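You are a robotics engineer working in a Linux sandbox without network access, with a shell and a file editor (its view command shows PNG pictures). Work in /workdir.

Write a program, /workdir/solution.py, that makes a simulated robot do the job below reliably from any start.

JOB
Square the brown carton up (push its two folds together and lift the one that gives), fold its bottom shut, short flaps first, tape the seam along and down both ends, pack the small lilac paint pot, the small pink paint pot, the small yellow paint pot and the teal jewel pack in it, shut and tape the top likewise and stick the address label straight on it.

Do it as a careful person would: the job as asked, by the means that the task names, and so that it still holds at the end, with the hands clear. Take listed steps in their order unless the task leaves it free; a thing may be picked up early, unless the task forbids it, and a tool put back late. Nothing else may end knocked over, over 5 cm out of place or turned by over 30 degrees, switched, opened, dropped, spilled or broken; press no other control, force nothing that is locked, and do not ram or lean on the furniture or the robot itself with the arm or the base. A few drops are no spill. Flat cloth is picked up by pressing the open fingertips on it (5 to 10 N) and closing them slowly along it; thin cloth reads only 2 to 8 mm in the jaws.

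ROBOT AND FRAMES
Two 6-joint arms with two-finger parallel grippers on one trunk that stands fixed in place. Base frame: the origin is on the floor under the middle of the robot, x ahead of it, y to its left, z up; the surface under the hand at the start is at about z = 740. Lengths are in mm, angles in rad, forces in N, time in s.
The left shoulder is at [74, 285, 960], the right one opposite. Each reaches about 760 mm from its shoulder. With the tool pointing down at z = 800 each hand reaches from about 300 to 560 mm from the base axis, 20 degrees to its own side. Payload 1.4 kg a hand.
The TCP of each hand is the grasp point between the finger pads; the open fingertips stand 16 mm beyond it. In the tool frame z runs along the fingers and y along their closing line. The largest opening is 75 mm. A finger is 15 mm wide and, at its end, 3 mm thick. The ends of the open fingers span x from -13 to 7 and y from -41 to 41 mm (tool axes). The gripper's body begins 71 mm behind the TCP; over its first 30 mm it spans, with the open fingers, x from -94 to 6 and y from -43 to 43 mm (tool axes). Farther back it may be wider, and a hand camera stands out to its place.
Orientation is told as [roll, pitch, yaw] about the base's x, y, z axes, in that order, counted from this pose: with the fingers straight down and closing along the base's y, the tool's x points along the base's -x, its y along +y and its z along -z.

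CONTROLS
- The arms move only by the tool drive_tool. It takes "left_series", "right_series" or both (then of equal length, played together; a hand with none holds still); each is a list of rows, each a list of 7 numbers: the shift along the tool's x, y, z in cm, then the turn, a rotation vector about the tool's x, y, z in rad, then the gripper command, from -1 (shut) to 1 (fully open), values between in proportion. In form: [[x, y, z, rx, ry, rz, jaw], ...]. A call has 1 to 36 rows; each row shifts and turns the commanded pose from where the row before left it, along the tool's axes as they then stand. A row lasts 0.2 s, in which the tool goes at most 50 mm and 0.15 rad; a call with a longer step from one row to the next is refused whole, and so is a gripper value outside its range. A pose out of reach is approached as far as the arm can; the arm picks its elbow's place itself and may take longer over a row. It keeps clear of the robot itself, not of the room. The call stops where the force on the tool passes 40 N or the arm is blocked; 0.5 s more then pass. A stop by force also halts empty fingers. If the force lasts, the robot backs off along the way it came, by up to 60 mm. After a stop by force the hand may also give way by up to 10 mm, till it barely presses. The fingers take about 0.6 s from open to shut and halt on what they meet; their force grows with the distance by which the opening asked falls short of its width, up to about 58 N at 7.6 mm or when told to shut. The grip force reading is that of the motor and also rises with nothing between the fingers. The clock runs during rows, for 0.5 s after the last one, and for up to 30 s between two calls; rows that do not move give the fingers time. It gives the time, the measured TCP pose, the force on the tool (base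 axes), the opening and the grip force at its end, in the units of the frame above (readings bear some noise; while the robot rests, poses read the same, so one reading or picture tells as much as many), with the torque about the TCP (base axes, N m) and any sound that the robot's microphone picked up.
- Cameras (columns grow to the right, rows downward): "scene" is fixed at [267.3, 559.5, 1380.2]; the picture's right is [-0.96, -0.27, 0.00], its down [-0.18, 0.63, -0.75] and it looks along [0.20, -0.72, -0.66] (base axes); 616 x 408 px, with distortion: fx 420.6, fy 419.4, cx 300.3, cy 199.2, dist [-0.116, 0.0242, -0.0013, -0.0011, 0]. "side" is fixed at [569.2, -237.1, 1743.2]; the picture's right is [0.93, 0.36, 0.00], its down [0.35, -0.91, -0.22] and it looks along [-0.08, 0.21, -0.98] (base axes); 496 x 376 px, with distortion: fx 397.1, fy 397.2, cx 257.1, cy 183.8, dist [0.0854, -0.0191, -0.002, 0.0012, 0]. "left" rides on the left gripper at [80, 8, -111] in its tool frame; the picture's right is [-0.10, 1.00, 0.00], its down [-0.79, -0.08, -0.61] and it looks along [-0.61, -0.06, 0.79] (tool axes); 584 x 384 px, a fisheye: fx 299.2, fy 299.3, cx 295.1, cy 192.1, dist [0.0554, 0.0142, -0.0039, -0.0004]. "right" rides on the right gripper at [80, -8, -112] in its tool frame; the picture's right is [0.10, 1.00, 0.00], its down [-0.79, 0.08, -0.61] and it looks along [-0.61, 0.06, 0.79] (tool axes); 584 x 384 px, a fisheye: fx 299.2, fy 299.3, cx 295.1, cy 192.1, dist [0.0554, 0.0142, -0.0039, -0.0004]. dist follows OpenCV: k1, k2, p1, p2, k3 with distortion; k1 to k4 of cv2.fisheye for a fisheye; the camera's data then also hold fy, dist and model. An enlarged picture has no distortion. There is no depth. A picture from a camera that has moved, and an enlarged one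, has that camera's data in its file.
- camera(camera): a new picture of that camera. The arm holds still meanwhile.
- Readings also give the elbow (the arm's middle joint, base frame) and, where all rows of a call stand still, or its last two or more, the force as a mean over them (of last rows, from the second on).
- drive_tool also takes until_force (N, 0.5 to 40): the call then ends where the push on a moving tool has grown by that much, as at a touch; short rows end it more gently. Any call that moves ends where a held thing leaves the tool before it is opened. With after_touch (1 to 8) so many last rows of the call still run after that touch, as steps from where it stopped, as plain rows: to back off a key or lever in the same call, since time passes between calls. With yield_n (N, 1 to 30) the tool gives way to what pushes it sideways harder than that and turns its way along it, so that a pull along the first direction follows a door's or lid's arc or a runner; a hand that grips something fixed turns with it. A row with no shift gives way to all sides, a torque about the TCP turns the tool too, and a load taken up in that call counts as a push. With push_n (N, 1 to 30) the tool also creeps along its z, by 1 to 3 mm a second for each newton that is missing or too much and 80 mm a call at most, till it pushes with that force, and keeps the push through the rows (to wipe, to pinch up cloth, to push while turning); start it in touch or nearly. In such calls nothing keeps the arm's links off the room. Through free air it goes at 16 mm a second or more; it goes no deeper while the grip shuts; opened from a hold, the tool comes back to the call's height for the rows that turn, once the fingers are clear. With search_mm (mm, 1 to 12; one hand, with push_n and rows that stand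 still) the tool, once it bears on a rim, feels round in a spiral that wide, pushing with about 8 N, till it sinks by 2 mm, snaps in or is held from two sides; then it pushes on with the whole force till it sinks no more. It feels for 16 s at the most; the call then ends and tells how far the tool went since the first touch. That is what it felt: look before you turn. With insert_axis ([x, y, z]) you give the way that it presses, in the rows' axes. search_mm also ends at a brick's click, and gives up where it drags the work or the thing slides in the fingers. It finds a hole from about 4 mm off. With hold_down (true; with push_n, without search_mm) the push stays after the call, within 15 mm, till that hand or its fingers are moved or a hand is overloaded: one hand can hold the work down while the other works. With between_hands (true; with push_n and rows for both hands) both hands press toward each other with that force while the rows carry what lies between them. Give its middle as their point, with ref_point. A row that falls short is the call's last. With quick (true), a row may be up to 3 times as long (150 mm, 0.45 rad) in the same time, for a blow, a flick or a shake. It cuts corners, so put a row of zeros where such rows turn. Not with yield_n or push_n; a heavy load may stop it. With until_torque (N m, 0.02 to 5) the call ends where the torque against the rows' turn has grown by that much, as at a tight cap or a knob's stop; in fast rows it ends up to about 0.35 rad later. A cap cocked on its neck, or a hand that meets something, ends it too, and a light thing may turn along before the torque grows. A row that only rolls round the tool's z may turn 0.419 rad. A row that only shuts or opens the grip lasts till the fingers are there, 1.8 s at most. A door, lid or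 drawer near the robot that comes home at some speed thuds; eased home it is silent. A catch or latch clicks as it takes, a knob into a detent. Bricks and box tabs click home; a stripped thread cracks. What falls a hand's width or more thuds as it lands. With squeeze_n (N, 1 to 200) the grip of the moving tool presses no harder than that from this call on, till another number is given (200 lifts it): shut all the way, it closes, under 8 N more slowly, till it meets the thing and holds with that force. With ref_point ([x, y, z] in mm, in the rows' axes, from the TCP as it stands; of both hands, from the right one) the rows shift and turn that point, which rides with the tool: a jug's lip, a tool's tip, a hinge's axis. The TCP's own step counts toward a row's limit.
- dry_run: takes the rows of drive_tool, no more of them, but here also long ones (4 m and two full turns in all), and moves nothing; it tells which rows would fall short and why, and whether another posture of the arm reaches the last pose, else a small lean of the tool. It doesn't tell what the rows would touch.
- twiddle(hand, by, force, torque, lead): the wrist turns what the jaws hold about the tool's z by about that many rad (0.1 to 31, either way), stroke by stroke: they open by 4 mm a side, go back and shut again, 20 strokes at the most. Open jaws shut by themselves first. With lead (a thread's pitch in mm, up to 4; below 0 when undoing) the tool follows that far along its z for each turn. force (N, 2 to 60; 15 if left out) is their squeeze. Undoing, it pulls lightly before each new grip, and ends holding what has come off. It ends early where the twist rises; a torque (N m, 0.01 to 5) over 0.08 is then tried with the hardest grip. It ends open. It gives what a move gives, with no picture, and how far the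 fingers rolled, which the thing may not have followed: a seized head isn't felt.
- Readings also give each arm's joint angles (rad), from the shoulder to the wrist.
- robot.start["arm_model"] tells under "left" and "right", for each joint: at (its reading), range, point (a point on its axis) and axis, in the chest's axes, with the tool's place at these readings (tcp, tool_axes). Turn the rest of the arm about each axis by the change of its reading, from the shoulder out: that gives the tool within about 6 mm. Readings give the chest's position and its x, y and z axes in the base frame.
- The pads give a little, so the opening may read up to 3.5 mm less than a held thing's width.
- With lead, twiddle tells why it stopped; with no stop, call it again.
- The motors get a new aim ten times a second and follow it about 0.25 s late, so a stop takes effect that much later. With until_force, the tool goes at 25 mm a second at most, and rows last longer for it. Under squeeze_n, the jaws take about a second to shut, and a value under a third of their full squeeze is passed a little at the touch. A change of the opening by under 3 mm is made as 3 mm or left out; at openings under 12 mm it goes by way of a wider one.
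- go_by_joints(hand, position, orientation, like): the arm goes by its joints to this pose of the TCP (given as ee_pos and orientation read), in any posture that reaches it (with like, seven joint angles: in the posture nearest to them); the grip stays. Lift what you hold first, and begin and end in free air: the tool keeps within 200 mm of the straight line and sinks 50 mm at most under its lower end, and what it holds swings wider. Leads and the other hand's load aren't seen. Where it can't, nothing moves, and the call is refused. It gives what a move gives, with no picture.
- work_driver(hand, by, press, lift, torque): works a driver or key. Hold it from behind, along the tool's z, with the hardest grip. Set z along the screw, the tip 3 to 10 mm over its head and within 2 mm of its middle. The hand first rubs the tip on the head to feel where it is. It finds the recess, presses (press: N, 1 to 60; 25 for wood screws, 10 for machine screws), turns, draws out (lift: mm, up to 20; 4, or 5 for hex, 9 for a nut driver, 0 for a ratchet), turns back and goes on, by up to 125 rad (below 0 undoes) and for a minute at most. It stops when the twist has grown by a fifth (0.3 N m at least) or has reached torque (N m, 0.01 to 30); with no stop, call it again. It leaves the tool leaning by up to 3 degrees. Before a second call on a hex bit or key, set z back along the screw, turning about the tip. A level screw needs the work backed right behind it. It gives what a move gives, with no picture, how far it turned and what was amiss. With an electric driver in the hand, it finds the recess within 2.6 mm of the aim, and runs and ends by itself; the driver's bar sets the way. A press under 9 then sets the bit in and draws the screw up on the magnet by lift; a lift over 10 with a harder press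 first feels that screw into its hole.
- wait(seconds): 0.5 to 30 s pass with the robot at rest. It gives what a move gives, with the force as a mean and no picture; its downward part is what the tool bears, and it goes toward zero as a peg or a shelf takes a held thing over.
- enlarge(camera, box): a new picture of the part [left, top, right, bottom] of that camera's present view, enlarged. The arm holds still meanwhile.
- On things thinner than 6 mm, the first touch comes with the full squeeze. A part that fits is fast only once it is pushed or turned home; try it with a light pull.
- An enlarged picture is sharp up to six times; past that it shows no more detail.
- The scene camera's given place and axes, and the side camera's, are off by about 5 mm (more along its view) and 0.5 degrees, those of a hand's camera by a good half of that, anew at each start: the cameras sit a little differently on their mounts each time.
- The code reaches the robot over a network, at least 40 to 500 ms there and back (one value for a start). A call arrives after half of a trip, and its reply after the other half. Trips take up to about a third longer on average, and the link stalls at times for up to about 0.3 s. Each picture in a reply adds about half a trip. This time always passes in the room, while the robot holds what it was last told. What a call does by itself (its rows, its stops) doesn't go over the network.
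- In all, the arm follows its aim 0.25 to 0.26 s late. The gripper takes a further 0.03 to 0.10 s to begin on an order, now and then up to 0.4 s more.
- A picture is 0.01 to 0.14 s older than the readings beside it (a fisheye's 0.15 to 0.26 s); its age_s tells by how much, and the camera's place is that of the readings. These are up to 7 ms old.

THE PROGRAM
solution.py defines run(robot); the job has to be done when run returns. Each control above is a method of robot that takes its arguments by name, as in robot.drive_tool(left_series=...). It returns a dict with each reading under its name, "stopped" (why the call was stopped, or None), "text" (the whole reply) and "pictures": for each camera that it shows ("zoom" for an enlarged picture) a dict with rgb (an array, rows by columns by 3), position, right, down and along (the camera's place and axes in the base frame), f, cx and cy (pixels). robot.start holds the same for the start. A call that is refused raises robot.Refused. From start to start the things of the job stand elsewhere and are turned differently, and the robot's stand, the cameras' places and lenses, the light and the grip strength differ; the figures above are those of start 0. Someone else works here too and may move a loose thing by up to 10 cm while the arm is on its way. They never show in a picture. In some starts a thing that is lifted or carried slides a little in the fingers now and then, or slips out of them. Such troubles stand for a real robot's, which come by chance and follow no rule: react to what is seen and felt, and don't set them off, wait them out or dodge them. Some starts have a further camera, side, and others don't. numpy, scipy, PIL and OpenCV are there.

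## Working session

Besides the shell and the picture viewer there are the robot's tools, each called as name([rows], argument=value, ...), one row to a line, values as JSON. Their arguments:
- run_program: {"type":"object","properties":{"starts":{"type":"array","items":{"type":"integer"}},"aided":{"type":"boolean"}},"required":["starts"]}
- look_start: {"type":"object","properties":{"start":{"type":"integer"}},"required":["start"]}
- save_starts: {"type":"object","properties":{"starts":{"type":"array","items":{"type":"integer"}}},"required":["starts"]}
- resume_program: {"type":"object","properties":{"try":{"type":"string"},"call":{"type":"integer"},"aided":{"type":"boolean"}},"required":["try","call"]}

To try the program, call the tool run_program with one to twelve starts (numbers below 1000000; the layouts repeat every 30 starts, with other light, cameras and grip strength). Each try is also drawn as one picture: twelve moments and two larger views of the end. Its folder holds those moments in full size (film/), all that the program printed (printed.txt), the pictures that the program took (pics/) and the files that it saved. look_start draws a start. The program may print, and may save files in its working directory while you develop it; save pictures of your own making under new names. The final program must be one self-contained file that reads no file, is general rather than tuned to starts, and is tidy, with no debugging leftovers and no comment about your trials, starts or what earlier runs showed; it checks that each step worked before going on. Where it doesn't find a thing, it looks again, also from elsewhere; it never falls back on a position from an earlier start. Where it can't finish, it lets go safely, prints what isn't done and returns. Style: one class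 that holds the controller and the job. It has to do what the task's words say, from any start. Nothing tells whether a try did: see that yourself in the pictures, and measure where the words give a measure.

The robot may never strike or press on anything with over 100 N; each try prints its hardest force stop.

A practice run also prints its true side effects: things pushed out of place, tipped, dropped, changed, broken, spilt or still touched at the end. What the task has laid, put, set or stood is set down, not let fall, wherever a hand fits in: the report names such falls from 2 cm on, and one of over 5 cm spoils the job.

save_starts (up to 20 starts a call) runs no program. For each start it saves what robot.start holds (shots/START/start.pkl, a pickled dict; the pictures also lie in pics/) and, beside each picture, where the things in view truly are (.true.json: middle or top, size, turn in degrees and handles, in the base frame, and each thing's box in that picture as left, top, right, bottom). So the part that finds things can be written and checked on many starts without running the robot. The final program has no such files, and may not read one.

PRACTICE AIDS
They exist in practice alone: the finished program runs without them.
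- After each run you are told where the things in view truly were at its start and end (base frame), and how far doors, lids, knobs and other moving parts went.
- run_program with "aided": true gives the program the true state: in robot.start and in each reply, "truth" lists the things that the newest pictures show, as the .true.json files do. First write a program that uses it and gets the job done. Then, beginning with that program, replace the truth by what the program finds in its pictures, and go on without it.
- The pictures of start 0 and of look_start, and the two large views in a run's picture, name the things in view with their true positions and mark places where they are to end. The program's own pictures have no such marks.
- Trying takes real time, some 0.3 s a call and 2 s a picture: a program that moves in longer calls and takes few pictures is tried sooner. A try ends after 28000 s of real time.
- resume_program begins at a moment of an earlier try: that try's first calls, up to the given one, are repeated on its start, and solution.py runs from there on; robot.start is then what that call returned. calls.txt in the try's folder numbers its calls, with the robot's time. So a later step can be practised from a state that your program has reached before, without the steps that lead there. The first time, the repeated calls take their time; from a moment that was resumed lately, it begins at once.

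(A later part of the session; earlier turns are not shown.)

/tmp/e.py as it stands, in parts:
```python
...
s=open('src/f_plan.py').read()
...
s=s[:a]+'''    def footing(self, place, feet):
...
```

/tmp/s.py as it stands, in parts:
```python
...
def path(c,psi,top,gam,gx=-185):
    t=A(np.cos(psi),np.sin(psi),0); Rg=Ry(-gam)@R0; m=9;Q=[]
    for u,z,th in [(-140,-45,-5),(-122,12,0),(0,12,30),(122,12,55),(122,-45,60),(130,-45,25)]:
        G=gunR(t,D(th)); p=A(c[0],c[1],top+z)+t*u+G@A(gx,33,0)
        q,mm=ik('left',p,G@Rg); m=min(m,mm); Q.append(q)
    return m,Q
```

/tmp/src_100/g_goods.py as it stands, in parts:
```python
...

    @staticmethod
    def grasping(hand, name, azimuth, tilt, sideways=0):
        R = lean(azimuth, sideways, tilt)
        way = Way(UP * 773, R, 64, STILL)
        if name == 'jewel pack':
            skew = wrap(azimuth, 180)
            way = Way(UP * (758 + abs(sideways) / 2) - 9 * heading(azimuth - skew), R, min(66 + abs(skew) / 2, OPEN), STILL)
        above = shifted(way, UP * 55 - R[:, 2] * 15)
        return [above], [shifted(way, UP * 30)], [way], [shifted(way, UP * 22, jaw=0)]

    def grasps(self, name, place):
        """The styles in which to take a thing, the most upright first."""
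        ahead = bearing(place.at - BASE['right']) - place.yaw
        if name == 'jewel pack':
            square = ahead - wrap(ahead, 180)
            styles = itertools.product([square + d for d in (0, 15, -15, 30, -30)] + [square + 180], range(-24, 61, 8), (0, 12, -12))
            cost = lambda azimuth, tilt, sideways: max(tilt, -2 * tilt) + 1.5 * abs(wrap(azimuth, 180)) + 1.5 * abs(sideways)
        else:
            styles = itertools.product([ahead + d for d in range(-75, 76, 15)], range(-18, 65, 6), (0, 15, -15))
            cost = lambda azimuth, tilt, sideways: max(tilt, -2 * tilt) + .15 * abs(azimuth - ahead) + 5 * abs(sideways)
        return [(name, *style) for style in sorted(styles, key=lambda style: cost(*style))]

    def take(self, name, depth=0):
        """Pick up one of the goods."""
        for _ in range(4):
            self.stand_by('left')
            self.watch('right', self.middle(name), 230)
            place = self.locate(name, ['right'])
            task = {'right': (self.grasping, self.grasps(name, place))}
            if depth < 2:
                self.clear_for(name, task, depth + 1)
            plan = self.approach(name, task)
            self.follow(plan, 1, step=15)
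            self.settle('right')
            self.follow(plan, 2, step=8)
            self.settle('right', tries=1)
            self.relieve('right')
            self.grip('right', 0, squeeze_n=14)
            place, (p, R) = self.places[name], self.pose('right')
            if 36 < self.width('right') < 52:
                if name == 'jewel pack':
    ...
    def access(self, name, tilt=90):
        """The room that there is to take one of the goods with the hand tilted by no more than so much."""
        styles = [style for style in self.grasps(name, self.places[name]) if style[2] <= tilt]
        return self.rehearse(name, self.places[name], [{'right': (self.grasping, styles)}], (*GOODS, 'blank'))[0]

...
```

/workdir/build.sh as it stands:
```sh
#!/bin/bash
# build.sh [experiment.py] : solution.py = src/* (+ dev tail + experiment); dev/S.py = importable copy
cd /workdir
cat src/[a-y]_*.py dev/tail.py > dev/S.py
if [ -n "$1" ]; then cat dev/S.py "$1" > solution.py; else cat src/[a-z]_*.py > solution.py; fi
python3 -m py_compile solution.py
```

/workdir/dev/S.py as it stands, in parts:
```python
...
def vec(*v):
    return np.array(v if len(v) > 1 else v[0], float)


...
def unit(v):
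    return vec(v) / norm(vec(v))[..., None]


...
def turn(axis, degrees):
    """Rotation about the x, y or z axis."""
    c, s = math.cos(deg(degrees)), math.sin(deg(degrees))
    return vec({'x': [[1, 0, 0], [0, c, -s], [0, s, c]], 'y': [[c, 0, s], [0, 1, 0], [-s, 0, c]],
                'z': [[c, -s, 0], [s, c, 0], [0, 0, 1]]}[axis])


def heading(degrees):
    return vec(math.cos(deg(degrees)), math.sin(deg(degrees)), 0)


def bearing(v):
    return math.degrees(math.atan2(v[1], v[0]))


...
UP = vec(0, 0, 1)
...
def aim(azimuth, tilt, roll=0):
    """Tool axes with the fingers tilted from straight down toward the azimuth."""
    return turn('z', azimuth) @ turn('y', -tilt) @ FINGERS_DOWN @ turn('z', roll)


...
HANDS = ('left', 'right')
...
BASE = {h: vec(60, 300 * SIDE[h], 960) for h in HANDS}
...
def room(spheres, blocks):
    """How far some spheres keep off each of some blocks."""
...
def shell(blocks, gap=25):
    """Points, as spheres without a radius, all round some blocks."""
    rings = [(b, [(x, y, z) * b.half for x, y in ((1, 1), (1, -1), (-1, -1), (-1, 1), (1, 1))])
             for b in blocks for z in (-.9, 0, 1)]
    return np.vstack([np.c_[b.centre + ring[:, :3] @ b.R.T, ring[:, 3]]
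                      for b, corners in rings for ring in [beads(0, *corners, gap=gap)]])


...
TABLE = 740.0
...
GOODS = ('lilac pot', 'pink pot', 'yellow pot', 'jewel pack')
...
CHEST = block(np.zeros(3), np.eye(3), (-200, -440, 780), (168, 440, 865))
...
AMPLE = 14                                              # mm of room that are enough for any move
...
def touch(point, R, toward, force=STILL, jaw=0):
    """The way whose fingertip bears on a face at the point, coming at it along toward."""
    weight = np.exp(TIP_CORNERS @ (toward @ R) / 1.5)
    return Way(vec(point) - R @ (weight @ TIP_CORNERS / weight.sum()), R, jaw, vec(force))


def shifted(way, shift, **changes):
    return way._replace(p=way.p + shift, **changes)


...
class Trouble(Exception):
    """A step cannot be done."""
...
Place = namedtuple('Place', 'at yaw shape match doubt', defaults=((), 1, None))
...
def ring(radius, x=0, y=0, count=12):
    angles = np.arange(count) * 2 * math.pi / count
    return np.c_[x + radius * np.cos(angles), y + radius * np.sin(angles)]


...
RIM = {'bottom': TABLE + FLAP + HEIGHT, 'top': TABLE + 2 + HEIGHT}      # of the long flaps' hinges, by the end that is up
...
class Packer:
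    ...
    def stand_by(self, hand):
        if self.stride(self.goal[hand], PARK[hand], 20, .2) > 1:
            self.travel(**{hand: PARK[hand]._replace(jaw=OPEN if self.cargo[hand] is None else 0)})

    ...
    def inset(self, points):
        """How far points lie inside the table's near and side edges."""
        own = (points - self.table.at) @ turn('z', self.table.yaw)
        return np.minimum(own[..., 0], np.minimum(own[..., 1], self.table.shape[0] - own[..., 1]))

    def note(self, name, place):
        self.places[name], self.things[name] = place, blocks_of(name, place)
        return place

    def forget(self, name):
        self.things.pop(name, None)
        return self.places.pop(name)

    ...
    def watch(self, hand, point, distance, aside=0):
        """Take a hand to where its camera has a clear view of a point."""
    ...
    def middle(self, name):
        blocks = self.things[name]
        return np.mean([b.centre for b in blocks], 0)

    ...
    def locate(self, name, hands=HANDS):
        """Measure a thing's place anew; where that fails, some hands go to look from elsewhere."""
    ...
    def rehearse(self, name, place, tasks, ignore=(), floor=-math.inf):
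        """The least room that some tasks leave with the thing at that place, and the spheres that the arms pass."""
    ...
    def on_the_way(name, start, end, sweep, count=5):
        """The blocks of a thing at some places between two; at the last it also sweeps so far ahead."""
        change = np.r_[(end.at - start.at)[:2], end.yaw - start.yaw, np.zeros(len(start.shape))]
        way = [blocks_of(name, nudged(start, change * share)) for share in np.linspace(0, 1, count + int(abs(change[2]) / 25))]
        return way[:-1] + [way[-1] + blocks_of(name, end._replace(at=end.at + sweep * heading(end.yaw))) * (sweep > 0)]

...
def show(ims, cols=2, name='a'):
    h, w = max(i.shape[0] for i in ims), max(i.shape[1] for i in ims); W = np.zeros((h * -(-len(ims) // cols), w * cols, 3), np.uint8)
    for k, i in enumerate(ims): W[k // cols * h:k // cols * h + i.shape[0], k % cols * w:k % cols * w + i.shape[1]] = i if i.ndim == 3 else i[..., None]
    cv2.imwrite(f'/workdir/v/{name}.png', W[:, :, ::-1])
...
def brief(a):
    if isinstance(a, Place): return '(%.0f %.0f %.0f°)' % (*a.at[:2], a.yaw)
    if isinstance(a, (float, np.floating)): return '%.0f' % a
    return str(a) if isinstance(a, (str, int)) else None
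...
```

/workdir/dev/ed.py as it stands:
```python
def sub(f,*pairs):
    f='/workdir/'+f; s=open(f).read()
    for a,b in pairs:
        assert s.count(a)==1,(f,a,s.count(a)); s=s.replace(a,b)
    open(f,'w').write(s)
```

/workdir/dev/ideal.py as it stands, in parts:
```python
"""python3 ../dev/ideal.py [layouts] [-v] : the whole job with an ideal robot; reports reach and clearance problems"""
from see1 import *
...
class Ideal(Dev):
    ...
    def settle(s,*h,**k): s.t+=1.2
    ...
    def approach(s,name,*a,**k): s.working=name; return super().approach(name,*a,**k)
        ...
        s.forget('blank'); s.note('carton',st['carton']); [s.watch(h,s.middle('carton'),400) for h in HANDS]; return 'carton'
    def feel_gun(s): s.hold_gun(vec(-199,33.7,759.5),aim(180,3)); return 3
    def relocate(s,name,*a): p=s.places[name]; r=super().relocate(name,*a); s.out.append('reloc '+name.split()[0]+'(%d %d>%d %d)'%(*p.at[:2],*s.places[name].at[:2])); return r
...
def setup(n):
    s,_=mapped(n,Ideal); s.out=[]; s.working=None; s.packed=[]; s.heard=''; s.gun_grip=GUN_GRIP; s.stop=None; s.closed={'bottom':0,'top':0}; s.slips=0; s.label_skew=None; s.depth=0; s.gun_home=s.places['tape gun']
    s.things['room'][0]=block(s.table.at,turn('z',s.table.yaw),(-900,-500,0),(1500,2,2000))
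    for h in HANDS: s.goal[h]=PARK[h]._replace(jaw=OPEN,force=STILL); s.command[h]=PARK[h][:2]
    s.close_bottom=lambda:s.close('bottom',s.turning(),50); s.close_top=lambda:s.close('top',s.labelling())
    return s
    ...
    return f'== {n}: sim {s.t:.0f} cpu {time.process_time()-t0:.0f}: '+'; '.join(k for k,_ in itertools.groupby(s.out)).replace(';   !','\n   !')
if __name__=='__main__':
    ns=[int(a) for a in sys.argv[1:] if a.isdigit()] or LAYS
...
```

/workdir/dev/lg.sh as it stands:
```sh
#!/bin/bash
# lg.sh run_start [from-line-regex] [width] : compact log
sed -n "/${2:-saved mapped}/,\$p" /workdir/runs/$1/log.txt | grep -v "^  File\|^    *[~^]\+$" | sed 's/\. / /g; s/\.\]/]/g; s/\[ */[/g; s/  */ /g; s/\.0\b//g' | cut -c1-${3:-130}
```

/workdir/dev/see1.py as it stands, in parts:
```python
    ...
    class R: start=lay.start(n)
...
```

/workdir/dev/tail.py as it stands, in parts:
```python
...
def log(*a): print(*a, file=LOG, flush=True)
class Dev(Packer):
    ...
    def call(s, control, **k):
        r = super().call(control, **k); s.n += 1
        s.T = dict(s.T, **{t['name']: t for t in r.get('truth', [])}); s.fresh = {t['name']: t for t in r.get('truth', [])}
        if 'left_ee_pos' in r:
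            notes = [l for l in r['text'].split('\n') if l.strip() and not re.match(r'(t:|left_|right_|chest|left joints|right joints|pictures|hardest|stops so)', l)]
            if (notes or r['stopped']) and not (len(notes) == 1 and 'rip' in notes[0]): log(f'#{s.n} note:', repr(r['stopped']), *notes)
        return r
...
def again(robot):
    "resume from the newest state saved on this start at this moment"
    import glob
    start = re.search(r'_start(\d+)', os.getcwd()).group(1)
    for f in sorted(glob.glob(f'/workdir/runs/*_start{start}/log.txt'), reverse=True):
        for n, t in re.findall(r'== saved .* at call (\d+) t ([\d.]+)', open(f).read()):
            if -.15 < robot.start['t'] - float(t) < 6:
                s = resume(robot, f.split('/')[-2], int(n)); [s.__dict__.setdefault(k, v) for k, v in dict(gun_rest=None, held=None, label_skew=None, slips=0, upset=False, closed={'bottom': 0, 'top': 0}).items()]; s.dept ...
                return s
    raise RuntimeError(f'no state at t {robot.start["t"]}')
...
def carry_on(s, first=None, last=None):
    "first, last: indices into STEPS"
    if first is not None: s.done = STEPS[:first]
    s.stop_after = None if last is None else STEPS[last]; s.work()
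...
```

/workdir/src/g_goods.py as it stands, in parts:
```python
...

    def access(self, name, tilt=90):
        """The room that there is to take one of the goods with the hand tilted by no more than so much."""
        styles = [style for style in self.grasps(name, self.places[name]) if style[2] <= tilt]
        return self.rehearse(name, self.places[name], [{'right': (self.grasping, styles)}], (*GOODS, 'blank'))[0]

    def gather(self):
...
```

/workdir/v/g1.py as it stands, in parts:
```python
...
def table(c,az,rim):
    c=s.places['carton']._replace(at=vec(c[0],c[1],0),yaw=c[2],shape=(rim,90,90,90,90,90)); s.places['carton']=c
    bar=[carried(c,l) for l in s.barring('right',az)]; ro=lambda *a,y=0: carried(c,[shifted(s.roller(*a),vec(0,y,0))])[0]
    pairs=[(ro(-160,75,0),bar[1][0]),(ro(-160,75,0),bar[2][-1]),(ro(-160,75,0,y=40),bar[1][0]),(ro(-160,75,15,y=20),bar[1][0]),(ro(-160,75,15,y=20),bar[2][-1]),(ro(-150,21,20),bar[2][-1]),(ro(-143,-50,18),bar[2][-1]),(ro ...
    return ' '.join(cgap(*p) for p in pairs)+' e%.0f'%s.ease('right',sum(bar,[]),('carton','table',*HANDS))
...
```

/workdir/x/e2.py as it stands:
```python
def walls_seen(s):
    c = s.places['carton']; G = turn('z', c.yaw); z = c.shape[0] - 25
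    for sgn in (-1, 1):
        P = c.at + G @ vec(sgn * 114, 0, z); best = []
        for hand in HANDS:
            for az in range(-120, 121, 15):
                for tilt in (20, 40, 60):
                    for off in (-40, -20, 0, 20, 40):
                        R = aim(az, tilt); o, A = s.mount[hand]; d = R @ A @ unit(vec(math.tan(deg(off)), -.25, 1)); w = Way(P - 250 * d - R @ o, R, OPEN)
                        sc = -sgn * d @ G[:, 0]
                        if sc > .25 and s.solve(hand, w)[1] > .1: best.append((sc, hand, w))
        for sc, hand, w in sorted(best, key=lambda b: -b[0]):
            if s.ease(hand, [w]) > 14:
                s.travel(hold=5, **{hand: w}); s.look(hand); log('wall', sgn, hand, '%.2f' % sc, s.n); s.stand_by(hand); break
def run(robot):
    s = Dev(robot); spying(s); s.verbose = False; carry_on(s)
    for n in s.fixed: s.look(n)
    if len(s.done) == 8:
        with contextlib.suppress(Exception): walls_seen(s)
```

View /workdir/shots/15/pics/000_scene.png

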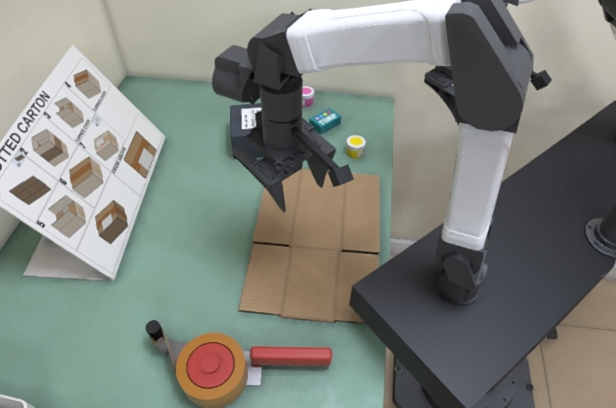

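```bash
cd /workdir; sed -n 205,251p src/b_see.py; cat > v/plan.py <<'EOF'
import sys; sys.path.insert(0,'../dev')
from ideal import *
def planview(s, extra=(), k=1.6):
    im=np.full((int(1500/k),int(1100/k),3),255,np.uint8); im=np.full((int(1100/k),int(1500/k),3),255,np.uint8)
    P=lambda p:(int((950-p[1])/k),int((1000-p[0])/k))
    c,G,w=s.table.at,turn('z',s.table.yaw),s.table.shape[0]
    cv2.polylines(im,[np.array([P(c+G@vec(x,y,0)) for x,y in ((0,0),(800,0),(800,w),(0,w))])],True,(0,160,0),2)
    for n,bs in list(s.things.items())+[('chest',[CHEST])]+list(extra):
        for b in bs:
            cv2.polylines(im,[np.array([P(b.centre+b.R@(vec(x,y,0)*b.half)) for x,y in ((1,1),(1,-1),(-1,-1),(-1,1))])],True,(200,0,0) if n=='room' else (0,0,0),1)
        cv2.putText(im,n,P(bs[0].centre),0,.4,(0,0,200))
    for h in HANDS:
        for r in (10,400,700): cv2.circle(im,P(BASE[h]),int(r/k),(180,180,180),1)
    return im
if __name__=='__main__':
    show([planview(setup(int(n))) for n in sys.argv[1:]],2)
EOF
cd v; OMP_NUM_THREADS=1 python3 plan.py 12 15
```

```text
        tip = hinge + FLAP * (UP * math.cos(deg(angle)) - out * math.sin(deg(angle)))
        faces += [vec([a + UP * TABLE, b + UP * TABLE, b + hinge, a + hinge]) + out * BOARD,
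                  vec([a + slot + hinge, b - slot + hinge, b - slot + tip, a + slot + tip]) + out * BOARD * .7]
    return [('brown', vec(faces) - WIDTH / 2 * heading(180 - opening))]


def lying_blocks(opening):
    shift, rise = WIDTH * heading(180 - opening)[:2]
    return [((min(shift, 0) - 114, -127, TABLE), (max(shift, 0) + 114, 127, TABLE + 9 + rise))]


def standing_blocks(rim, opening, *flaps):
    shear, long, short = abs(heading(opening)[0]) * WIDTH / 2, heading(min(flaps[::2])), heading(min(flaps[1::2]))
    x, y = 114 + shear + FLAP * max(0, -short[1]), 79 + FLAP * max(0, -long[1])
    return [((-x, -y, TABLE), (x, y, rim + 2 + FLAP * max(0, long[0], short[0])))]


# For each kind of thing: its pattern, the yaws to try, its model, how far its yaw and shape may be off from one
# look to the next, the blocks (low, high) that it fills, and the least share of its outline that has to match.
Kind = namedtuple('Kind', 'marks yaws model spread blocks least', defaults=[.5])
KINDS = {f'{colour} pot': Kind([(colour, 778, ring(10)), ('white', 778, ring(20))], [0],
                               lambda colour=colour: [(colour, flat(ring(16, count=20), 778.5))], (.01,),
                               lambda: [((-21, -21, TABLE), (21, 21, 778))]) for colour in ('lilac', 'pink', 'yellow')}
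KINDS['jewel pack'] = Kind(
    [('teal', 766, lattice((-31, 31), (-18, 0, 18))), ('teal', 750, lattice((-28, 0, 28), (-15, 15)))], range(0, 180, 10),
    lambda: [('teal', slab(-35, 35, -22.5, 22.5, TABLE, 766))], (8,), lambda: [((-35, -23, TABLE), (35, 23, 766))], .38)
KINDS['label'] = Kind(
    [('white', 815, lattice((-52, -25, 0, 25, 52), (-33, 33))),
     ('dark', 815, np.vstack([lattice((-15, 20, 55), (-48, 48)), lattice([70], (-30, 0, 30))]))], range(-60, 80, 6),
    lambda: [('white', flat([(-58, -38.5), (58, -38.5), (58, 38.5), (-58, 38.5)], 815.5))], (4,),
    lambda: [((-36, -60, TABLE), (88, 60, 815)), ((-57, -38, 813), (0, 38, 816))], .28)
KINDS['tape gun'] = Kind(
    [('red', 795, ring(24, -105, 60)), ('red', 772, lattice(range(-285, -170, 20), (28, 38)))], range(-40, 130, 4),
    lambda: [('red', flat(ring(37, -105, 60, 20), 794)), ('red', slab(-293, -164.5, 23.5, 43.5, 752, 786))], (4,),
    lambda: [((-295, 22, TABLE), (-160, 44, 786)), ((-160, 5, TABLE), (-50, 114, 798)), ((-60, -13, TABLE), (13, 50, 795))])
KINDS['blank'] = Kind(
    [('brown', 748, lattice(range(-248, 110, 43), (-114, 0, 114))),
     ('green', TABLE, np.vstack([lattice(range(-248, 110, 43), (-140, 140)), lattice((-275, 125), range(-100, 101, 40))]))],
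    range(30, 210, 4), lying_carton, (4, 3), lying_blocks)
KINDS['carton'] = Kind(None, None, standing_carton, (5, .01, 3, 8, 8, 8, 8), standing_blocks)
KINDS['card'] = Kind(
    [('white', 755, lattice([7], range(-200, 201, 40))), ('white', 960, lattice([150], range(-200, 201, 40))),
     ('green', TABLE, np.vstack([lattice([-12], range(-200, 201, 40)), lattice((0, 20), (-228, 228))]))], range(-40, 90, 3),
    lambda: [('white', vec([[(0, -213, 746), (168, -213, 983), (168, 213, 983), (0, 213, 746)]]))], (4,),
    lambda: [((x - 2, -214, TABLE), (175, 214, TABLE + 6 + (x + 28) * 1.41)) for x in range(0, 168, 28)], .2)
```

View /workdir/v/a.png

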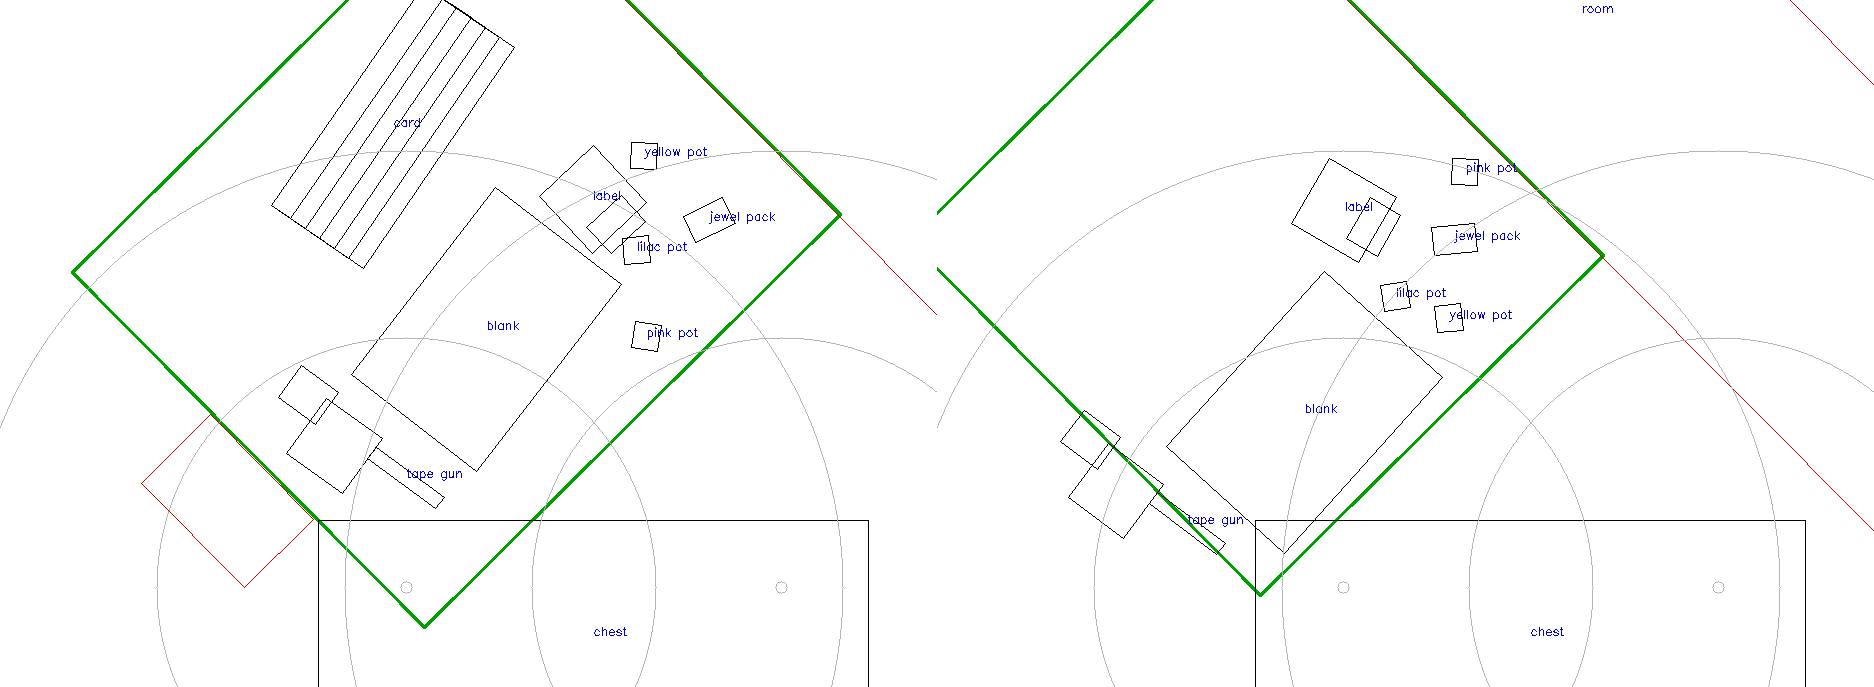

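```bash
cd /workdir; cat > /tmp/e.py <<'EOF'
import sys; sys.path.insert(0,'dev')
from ed import sub
sub('src/g_goods.py',
('''    def take(self, name, depth=0):
        """Pick up one of the goods."""
        for _ in range(4):
            self.stand_by('left')
            self.watch('right', self.middle(name), 230)
            place = self.locate(name, ['right'])
            task =''','''    @staticmethod
    def dragging(hand, top, shift, R):
        """A fingertip presses on a thing's top, behind its middle, and draws it along."""
        way = touch(top * UP - 9 * unit(shift), R, -UP)
        drawn = [shifted(way, shift * share, force=2 * unit(shift) - 3 * UP) for share in (.05, .5, 1)]
        return ([shifted(way, 45 * UP + shift / 3)], [shifted(way, 12 * UP)], [way._replace(force=-3 * UP)], drawn,
                [shifted(way, shift), shifted(way, shift + 15 * UP), shifted(way, 1.3 * shift + 45 * UP)])

    def draw_in(self, name):
        """Drag one of the goods that lies beyond the right hand's grasp toward it."""
        place, top, best, least = self.places[name], 2 * self.middle(name)[2] - TABLE, None, -8
        others = [b for other, parts in self.things.items() if other != name for b in parts]
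        inward = bearing(BASE['right'] - place.at)
        for length, swing in itertools.product((70, 45), (0, 20, -20, 40, -40, 60, -60)):
            end = place._replace(at=place.at + length * heading(inward + swing))
            gap = room(shell(sum(self.on_the_way(name, place, end, 0)[1:], [])), others).min() + 5
            for h in HANDS:
                ahead = bearing(place.at - BASE[h]) - place.yaw
                styles = [(top, length * heading(inward + swing - place.yaw), aim(ahead + d, tilt, roll))
                          for tilt in (40, 57, 66, 75) for roll in (0, 60, -60, 90, -90) for d in (0, 15, -15)]
                cost = abs(swing) / 12 + (70 - length) / 8
                value = min(AMPLE, gap, self.rehearse(name, place, [{h: (self.dragging, styles)}], floor=least + cost)[0]) - cost
                if value > least + .1:
                    best, least = {h: (self.dragging, styles)}, value
        if best is None:
            raise Trouble(f'the {name} is out of reach')
        plan = self.approach(name, best)
        self.follow(plan, 1, step=12)
        self.settle(*plan)
        self.follow(plan, 2, step=4, hold=2)
        self.follow(plan, 3, step=5, hold=2)
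        self.follow(plan, 4, step=10)

    def take(self, name, depth=0):
        """Pick up one of the goods."""
        for _ in range(6):
            self.stand_by('left')
            self.watch('right', self.middle(name), 230)
            place = self.locate(name, ['right'])
            if self.access(name) < -4:
                self.draw_in(name)
                continue
            task ='''))
sub('dev/ideal.py',("    def feel_gun(s)","""    def draw_in(s,name):
        p=s.places[name]; h0={h:s.goal[h].p for h in HANDS}; s.legs=None; super().draw_in(name); s.note(name,p._replace(at=p.at+s.drawn*(1,1,0))); s.out.append('drawn '+name+brief(p)+brief(s.places[name]))
    def follow(s,plan,leg,*a,**k):
        for l in plan.values():
            if len(l)==5 and len(l[3])==3: s.drawn=l[3][-1].p-l[2][0].p
        return super().follow(plan,leg,*a,**k)
    def feel_gun(s)"""))
EOF
python3 /tmp/e.py; export OMP_NUM_THREADS=1; ./build.sh x/e2.py; cd v; time timeout 560 python3 ../dev/ideal.py 12 13 2>&1 | cut -c1-1500
```

```text
== 12: sim 1252 cpu 200: erect(350 144 101°)-7 via(369 218 142°) cpu119; reloc pink(462 -84>540 -200); erect(350 144 101°)-7 cpu56; erect(400 94 101°)14; horts(400 45 95°)14; longs(400 45 28°)14; 0.9; h_gun(360 528 85°)14; pack(405 10 35°)14; reloc lilac(599 -68>540 -200); pack(405 10 52°)14; 0.4; 0.9; drawn yellow pot(751 -80 -2°)(695 -123 -2°); reloc yellow(750 -80>540 -200); horts(500 20 90°)14; longs(400 45 28°)14; 0.8
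== 13: sim 1153 cpu 25: erect(400 5 95°)14; reloc lilac(339 -239>500 -420); horts(400 19 90°)14; longs(400 19 28°)14; 0.8; h_gun(408 464 70°)14; pack(380 -41 35°)14; pack(380 -41 52°)14; 0.4; 0.9; horts(500 -6 85°)14; longs(400 19 28°)14; 0.8
real	3m21.417s
user	3m45.362s
sys	0m0.189s
```

```bash
cd /workdir; cat > /tmp/e.py <<'EOF'
import sys; sys.path.insert(0,'dev')
from ed import sub
s=open('src/g_goods.py').read()
a=s.index('    def draw_in(self, name):'); b=s.index('        if best is None:\n            raise Trouble(f\'the {name} is out of reach')
s=s[:a]+'''    def draw_in(self, name):
        """Drag one of the goods that the right hand cannot grasp to where it does better."""
        place, top = self.places[name], 2 * self.middle(name)[2] - TABLE
        others = [b for other, parts in self.things.items() if other != name for b in parts]
        best, most, before = None, -8, self.access(name)
        for shift in np.c_[np.vstack([ring(70, count=14), ring(45, count=9)]), np.zeros(23)]:
            end = place._replace(at=place.at + turn('z', place.yaw) @ shift)
            gap = min(room(shell(sum(self.on_the_way(name, place, end, 0)[1:], [])), others).min() + 5, self.inset(end.at) - 30)
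            after = self.access(name, place=end) if gap > 0 else before
            if after < before + 6:
                continue
            for h in HANDS:
                ahead, lack = bearing(place.at - BASE[h]) - place.yaw, min(AMPLE - min(after, AMPLE), 20) / 4
                task = {h: (self.dragging, [(top, shift, aim(ahead + d, tilt, roll))
                                            for tilt in (40, 57, 66, 75) for roll in (0, 60, -60, 90, -90) for d in (0, 15, -15)])}
                value = min(AMPLE, gap, self.rehearse(name, place, [task], floor=most + lack)[0]) - lack
                if value > most + .1:
                    best, most = task, value
'''+s[b:]
open('src/g_goods.py','w').write(s)
sub('src/g_goods.py',('''    def access(self, name, tilt=90):
        """The room that there is to take one of the goods with the hand tilted by no more than so much."""
        styles = [style for style in self.grasps(name, self.places[name]) if style[2] <= tilt]
        return self.rehearse(name, self.places[name], [{'right': (self.grasping, styles)}], (*GOODS, 'blank'))[0]
''','''    def access(self, name, tilt=90, place=None):
        """The room that there is to take one of the goods with the hand tilted by no more than so much."""
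        place = place or self.places[name]
        styles = [style for style in self.grasps(name, place) if style[2] <= tilt]
        return self.rehearse(name, place, [{'right': (self.grasping, styles)}], (*GOODS, 'blank'))[0]
'''))
EOF
python3 /tmp/e.py; grep -n "^def ring" -A4 src/*.py; export OMP_NUM_THREADS=1; ./build.sh x/e2.py; cat > v/p12.py <<'EOF'
import sys; sys.path.insert(0,'../dev')
from ideal import *
s=setup(12); s.forget('blank'); s.note('carton',Place(vec(405,10,0),52,(RIM['top'],90,0,0,0,0)))
for g in ('lilac pot','pink pot','jewel pack'): s.forget(g)
t=time.process_time(); s.take('yellow pot'); print(s.out, time.process_time()-t)
EOF
cd v; python3 p12.py; ../dev/lg.sh 100_start42 'saved' 150 | tail -30
```

```text
src/b_see.py:162:def ring(radius, x=0, y=0, count=12):
src/b_see.py-163-    angles = np.arange(count) * 2 * math.pi / count
src/b_see.py-164-    return np.c_[x + radius * np.cos(angles), y + radius * np.sin(angles)]
src/b_see.py-165-
src/b_see.py-166-
['drawn yellow pot(751 -80 -2°)(705 -133 -2°)'] 1.737141432
#768 t1216 >>> relocate yellow pot
#768 t1216 >>>> take yellow pot 0
#773 saw yellow pot (748 -62 0°) m0.81 err [-5.2 -8 ] 
!! TROUBLE pack the goods Trouble('the right hand cannot get at the yellow pot') [('pack', 2313), ('_put', 2629), ('put_in', 2288), ('relocate', 1511)
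#773 t1220 > withdraw
#775 t1227 > pack
#775 t1227 >> choose_station carton (380 -40 52°) 0 70
 station (405 14 50°) stay
#775 t1227 >> put_in yellow pot -1
#775 t1227 >>> relocate yellow pot
#775 t1227 >>>> take yellow pot 0
#780 saw yellow pot (747 -62 0°) m0.81 err [-5.6 -7.9] 
!! TROUBLE pack the goods Trouble('the right hand cannot get at the yellow pot') [('pack', 2313), ('_put', 2629), ('put_in', 2288), ('relocate', 1511)
#780 t1232 > withdraw
#782 t1238 > return_gun
#782 t1238 >> inspect tape gun
#786 saw tape gun (368 529 83°) m0.82 err [0.5 -5.5] -0.6°
#786 t1240 >> swing_gun (399 464 54°)
#786 t1240 >>> grasp_gun
#790 saw tape gun (366 531 84°) m0.83 err [-1 -3.9] 0°
#791 leg 1 l err [-7 -3 -3] F [0 -0 1] w55 
#792 T: bb=90 lb=89 ([415, 16, 748], -130) 90
#795 leg 2 l err [-7 -2 4] F [-0 -1 10] w55 
#796 T: bb=90 lb=89 ([415, 16, 748], -130) 90
#801 t1260 >>> lay_gun (399 464 54°)
#810 saw tape gun (405 466 53°) m0.80 err [3.4 0.2] 0.3°
#810 t1268 >> inspect tape gun
#814 saw tape gun (402 461 52°) m0.91 err [0.1 -4.8] -0.7°
== saved put back at call 814 t 1273.9
#814 t1274 > withdraw
```

```bash
cd /workdir; sed -i "s/dict(gun_rest=None, held=None, label_skew=None/dict(station=None, gun_rest=None, held=None, label_skew=None/" dev/tail.py; cat > x/t3.py <<'EOF'
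def run(robot):
    s = again(robot); s.verbose = False
    def spy():
        f = [x.name for x in traceback.extract_stack()]
        if 'draw_in' in f: s.call('camera', camera='right'); s.call('camera', camera='scene'); t = s.fresh.get('small yellow paint pot'); log('   pot', t)
    s.spy = spy
    carry_on(s, 4, 4)
EOF
./build.sh x/t3.py; grep -n "saved" runs/100_start42/log.txt
```

```text
10:== saved find things at call 30 t 47.7
144:== saved square up at call 242 t 493.9
176:== saved fold_shorts at call 280 t 545.6
220:== saved fold_longs at call 338 t 630.6
292:== saved shut bottom at call 455 t 818.8
326:== saved turn over at call 500 t 882.3
363:== saved put at call 560 t 955.8
467:== saved put at call 742 t 1179.4
513:== saved put back at call 814 t 1273.9
```

resume_program(try="100_start42", call=742, aided=true)

```text
start 42: the program ran to its end; ended at 1294 s after 98 calls; force stops 0; side effects: none; picture: runs/101_start42/film.png
truly, at the start (base frame, mm): brown carton middle [421.0, 219.0, 742.0], turned -38.0 degrees; small lilac paint pot middle [605.0, -66.0, 759.0], turned -57.0 degrees; brown carton inside top [393.0, 184.0, 818.0], turned -38.0 degrees; small pink paint pot middle [467.0, -82.0, 759.0], turned 165.0 degrees; small yellow paint pot middle [756.0, -78.0, 759.0], turned 25.0 degrees; teal jewel pack middle [653.0, -182.0, 753.0], turned -66.0 degrees; address label middle [667.0, -14.0, 815.0], turned -47.0 degrees; brown carton left bottom flap middle [341.0, 173.0, 748.0], turned to 0.0 degrees (shut 90.0, open 0.0); brown carton left wall middle [393.0, 241.0, 748.0], turned to 2.0 degrees (shut 90.0, open 0.0); brown carton front bottom flap middle [366.0, 149.0, 742.0], turned to 0.0 degrees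 (shut 90.0, open 0.0); brown carton left top flap middle [445.0, 308.0, 748.0], turned to 0.0 degrees (shut 90.0, open 0.0); brown carton front top flap middle [475.0, 289.0, 742.0], turned to 0.0 degrees (shut 90.0, open 0.0); red tape gun middle [277.0, 383.0, 769.0], turned 54.0 degrees; brown carton back bottom flap middle [485.0, 57.0, 751.0], turned to 0.0 degrees (shut 90.0, open 0.0); brown carton back wall middle [539.0, 127.0, 751.0], turned to 178.0 degrees (shut 90.0, open 0.0); brown carton right bottom flap middle [515.0, 39.0, 744.0], turned to -0.0 degrees (shut 90.0, open 0.0)
truly, at the end (base frame, mm): brown carton middle [475.0, -31.0, 792.0], turned -130.0 degrees; small lilac paint pot middle [367.0, 27.0, 765.0], turned 168.0 degrees; brown carton inside top [417.0, 19.0, 748.0], turned -130.0 degrees; small pink paint pot middle [422.0, -25.0, 765.0], turned 6.0 degrees; small yellow paint pot middle [462.0, 14.0, 765.0], turned 59.0 degrees; teal jewel pack middle [409.0, 82.0, 760.0], turned 51.0 degrees; address label middle [667.0, -14.0, 815.0], turned -47.0 degrees; brown carton front top flap middle [475.0, -31.0, 881.0], turned to -0.0 degrees (shut 90.0, open 0.0); brown carton back top flap middle [356.0, 64.0, 881.0], turned to 1.1 degrees (shut 90.0, open 0.0); brown carton left top flap middle [488.0, 103.0, 877.0], turned to -1.5 degrees (shut 90.0, open 0.0); brown carton right top flap middle [343.0, -69.0, 877.0], turned to -1.4 degrees (shut 90.0, open 0.0); brown carton back wall middle [355.0, 65.0, 792.0], turned to 91.8 degrees (shut 90.0, open 0.0); brown carton left wall middle [487.0, 102.0, 792.0], turned to 88.2 degrees (shut 90.0, open 0.0); brown carton right wall middle [343.0, -69.0, 792.0], turned to 88.2 degrees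 (shut 90.0, open 0.0); brown carton front bottom flap middle [446.0, -6.0, 742.0], turned to 90.2 degrees (shut 90.0, open 0.0); brown carton back bottom flap middle [384.0, 40.0, 742.0], turned to 90.1 degrees (shut 90.0, open 0.0)
truly, parts that move: brown carton left bottom flap turns from 90 (shut) to 0 (open) degrees: 0 at the start, 0 to 166.4 on the way, 89.9 at the end; brown carton left wall turns from 90 (shut) to 0 (open) degrees: 2 at the start, 2 to 135 on the way, 88.2 at the end; brown carton front bottom flap turns from 90 (shut) to 0 (open) degrees: 0 at the start, 0 to 90.6 on the way, 90.2 at the end; brown carton left top flap turns from 90 (shut) to 0 (open) degrees: 0 at the start, -1.5 to 1.2 on the way, -1.5 at the end; brown carton front top flap turns from 90 (shut) to 0 (open) degrees: 0 at the start, -3.6 to 3.3 on the way, -0 at the end; brown carton back bottom flap turns from 90 (shut) to 0 (open) degrees: 0 at the start, -0.2 to 90.3 on the way, 90.1 at the end; brown carton back wall turns from 90 (shut) to 0 (open) degrees: 178 at the start, 45 to 178 on the way, 91.8 at the end; brown carton right bottom flap turns from 90 (shut) to 0 (open) degrees: -0 at the start, -0 to 164.3 on the way, 89.9 at the end
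The parcel is packed, taped and labelled.
```

```bash
cd /workdir; cut -c1-200 runs/101_start42/log.txt | head -50; grep -n camera runs/101_start42/calls.txt | tail -60 | head -40
```

```text
resumed /workdir/runs/100_start42/log.txt 742
#742 t1181 > pack
#742 t1181 >> choose_station carton (380 -40 52°) 0 70
    station (405 14 50°) stay
#742 t1181 >> put_in yellow pot -1
#742 t1181 >>> relocate yellow pot
#742 t1181 >>>> take yellow pot 0
#747   saw yellow pot (751 -86 -0°)  m0.88 err [-4.6 -7.6] 
#747 t1184 >>>>> draw_in yellow pot
#752   saw yellow pot (750 -87 -0°)  m0.83 err [-6.  -8.6] 
#753   leg 1 r err [-2.  2.  7.] F [-11.  -2.   3.] w0 
   pot {'name': 'small yellow paint pot', 'centre': [756.0, -78.0, 759.0], 'size': [45.0, 45.0, 38.0], 'yaw': 25.0, 'tilt': 0, 'foot_top_z': [740.0, 778.0]}
#757   leg 2 r err [-0.  0. -1.] F [-9. -1.  7.] w0 
   pot {'name': 'small yellow paint pot', 'centre': [756.0, -78.0, 759.0], 'size': [45.0, 45.0, 38.0], 'yaw': 25.0, 'tilt': 0, 'foot_top_z': [740.0, 778.0]}
#760   leg 3 r err [-0. -3. -0.] F [6. 1. 1.] w0 
   pot {'name': 'small yellow paint pot', 'centre': [712.0, -135.0, 759.0], 'size': [45.0, 45.0, 38.0], 'yaw': 24.0, 'tilt': 0, 'foot_top_z': [740.0, 778.0]}
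#763   leg 4 r err [ -4.   0. -11.] F [ 6.  0. -3.] w0 
   pot {'name': 'small yellow paint pot', 'centre': [712.0, -135.0, 759.0], 'size': [45.0, 45.0, 38.0], 'yaw': 24.0, 'tilt': 0, 'foot_top_z': [740.0, 778.0]}
#770   saw yellow pot (709 -140 -0°)  m0.85 err [-3.2 -4.7] 
#775   saw yellow pot (705 -145 -0°)  m0.84 err [-7.3 -9.6] 
#776   leg 1 r err [-3.  1.  4.] F [-10.  -2.   0.] w63 
#779   leg 2 r err [-1. -0. -1.] F [-1. -1.  3.] w63 
#781   leg 3 r err [-10.  -1. -22.] F [ 5.  1. -4.] w44 
#781 t1222 >>>> set_down
#781 t1222 >>>>> convey yellow pot
#784   leg 1 r err [-9. -0. -3.] F [1. 0. 1.] w44 
#786   leg 2 r err [1. 1. 1.] F [-3.  0.  2.] w44 
#788   leg 3 r err [-1.  2. -2.] F [-0.  0. -2.] w56 
#788 t1233 >>> take yellow pot
#793   saw yellow pot (547 -193 -2°)  m0.83 err [-2.3 -3.7] 
#798   saw yellow pot (544 -193 -2°)  m0.83 err [-4.9 -4.3] 
#799   leg 1 r err [-5.  1.  4.] F [ 0. -0.  4.] w63 
#802   leg 2 r err [-4.  0. -0.] F [ 1. -0.  1.] w63 
#805   leg 3 r err [-5. -1. -7.] F [ 0.  0. -4.] w44 
#805 t1251 >>> convey yellow pot
#808 t1257 >>> lower_into yellow pot
#813   saw carton (412 9 50°) [843.  89.   4.  -2.  -2.  -1.] m0.71 err [-2.9 -7.1] 0.1°
#813 T:  bb=90 fb=90 ([415.0, 16.0, 748.0], -130.0) 90
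#818   saw carton (412 9 50°) [843.  89.   1.  -2.  -0.  -1.] m0.75 err [-3.3 -6.8] -0.0°
#818 T:  bb=90 fb=90 ([415.0, 16.0, 748.0], -130.0) 90
#819   leg 1 r err [-5. -0.  1.] F [-1. -1. -0.] w44 
#822   leg 2 r err [-5. -7. -7.] F [ 5.  6. -0.] w44 
#829   saw carton (413 11 50°) [843.  89.   3.  -2.  -2.  -1.] m0.74 err [-2.7 -6.8] -0.2°
#829 T:  bb=90 fb=90 ([416.0, 18.0, 748.0], -130.0) 90
#830   leg 1 r err [ -7.  -3. -11.] F [ 5.  7. -1.] w44 
#833   leg 2 r err [-4. -4. -0.] F [ 4.  4. -1.] w44 
#836   leg 3 r err [-1.  1. -5.] F [4. 6. 2.] w56 
   inside pink [-30. -32. 765.] lilac [-26.  43. 765.] jewel [ 43.  47. 760.] 1° yellow [ 25. -38. 765.]
== saved put at call 840 t 1293.0
== saved pack goods at call 840 t 1293.0
721:721 1154.8 s camera
725:725 1162.3 s camera
726:726 1162.6 s camera
727:727 1162.8 s camera
728:728 1163.1 s camera
730:730 1167.2 s camera
734:734 1171.5 s camera
738:738 1179.5 s camera
739:739 1179.8 s camera
740:740 1180.1 s camera
741:741 1180.3 s camera
742:742 1180.6 s camera
744:744 1184.7 s camera
745:745 1185.0 s camera
746:746 1185.2 s camera
747:747 1185.5 s camera
749:749 1190.3 s camera
750:750 1190.6 s camera
751:751 1190.8 s camera
752:752 1191.1 s camera
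754:754 1192.9 s camera
755:755 1193.1 s camera
758:758 1196.1 s camera
759:759 1196.4 s camera
761:761 1200.7 s camera
762:762 1201.0 s camera
764:764 1203.5 s camera
765:765 1203.8 s camera
767:767 1207.5 s camera
768:768 1207.8 s camera
769:769 1208.0 s camera
770:770 1208.3 s camera
772:772 1211.2 s camera
773:773 1211.4 s camera
774:774 1211.7 s camera
775:775 1212.0 s camera
790:790 1235.6 s camera
791:791 1235.8 s camera
792:792 1236.1 s camera
793:793 1236.4 s camera
```

```bash
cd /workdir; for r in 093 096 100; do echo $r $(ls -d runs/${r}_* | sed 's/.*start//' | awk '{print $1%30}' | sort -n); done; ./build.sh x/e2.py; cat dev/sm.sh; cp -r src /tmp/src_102
```

```text
093 0 1 2 4 7 17 21 26
096 3 6 8 9 10 11 12 13 14 16 18 19
100 9 10 12 14 18 20 22 23 25 27 28 29
#!/bin/bash
# sm.sh run... : troubles and notes of runs
for r in "$@"; do echo "=== $r"; grep -E '!!|note:|inside|== saved (square|shut|turn|pack|stick)' /workdir/runs/$r/log.txt | grep -vE "note: None heard: (snap|rip|rip, snap|snap, rip)$" | sed 's/\. / /g; s/\.\]/]/g; s/\[ */[/g; s/  */ /g; s/ at call / /; s/== saved //; s/out of reach, approached as far as the arm can/OOR/' | awk '/inside/{last=$0; next} {if(last!="" && /^pack/){print last; last=""} print}' | cut -c1-${W:-170} | awk '/^(square|shut|turn|pack|stick)/{printf "%s; ", $0; n=1; next} {if(n)print ""; n=0; print} END{if(n)print ""}'; done
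```

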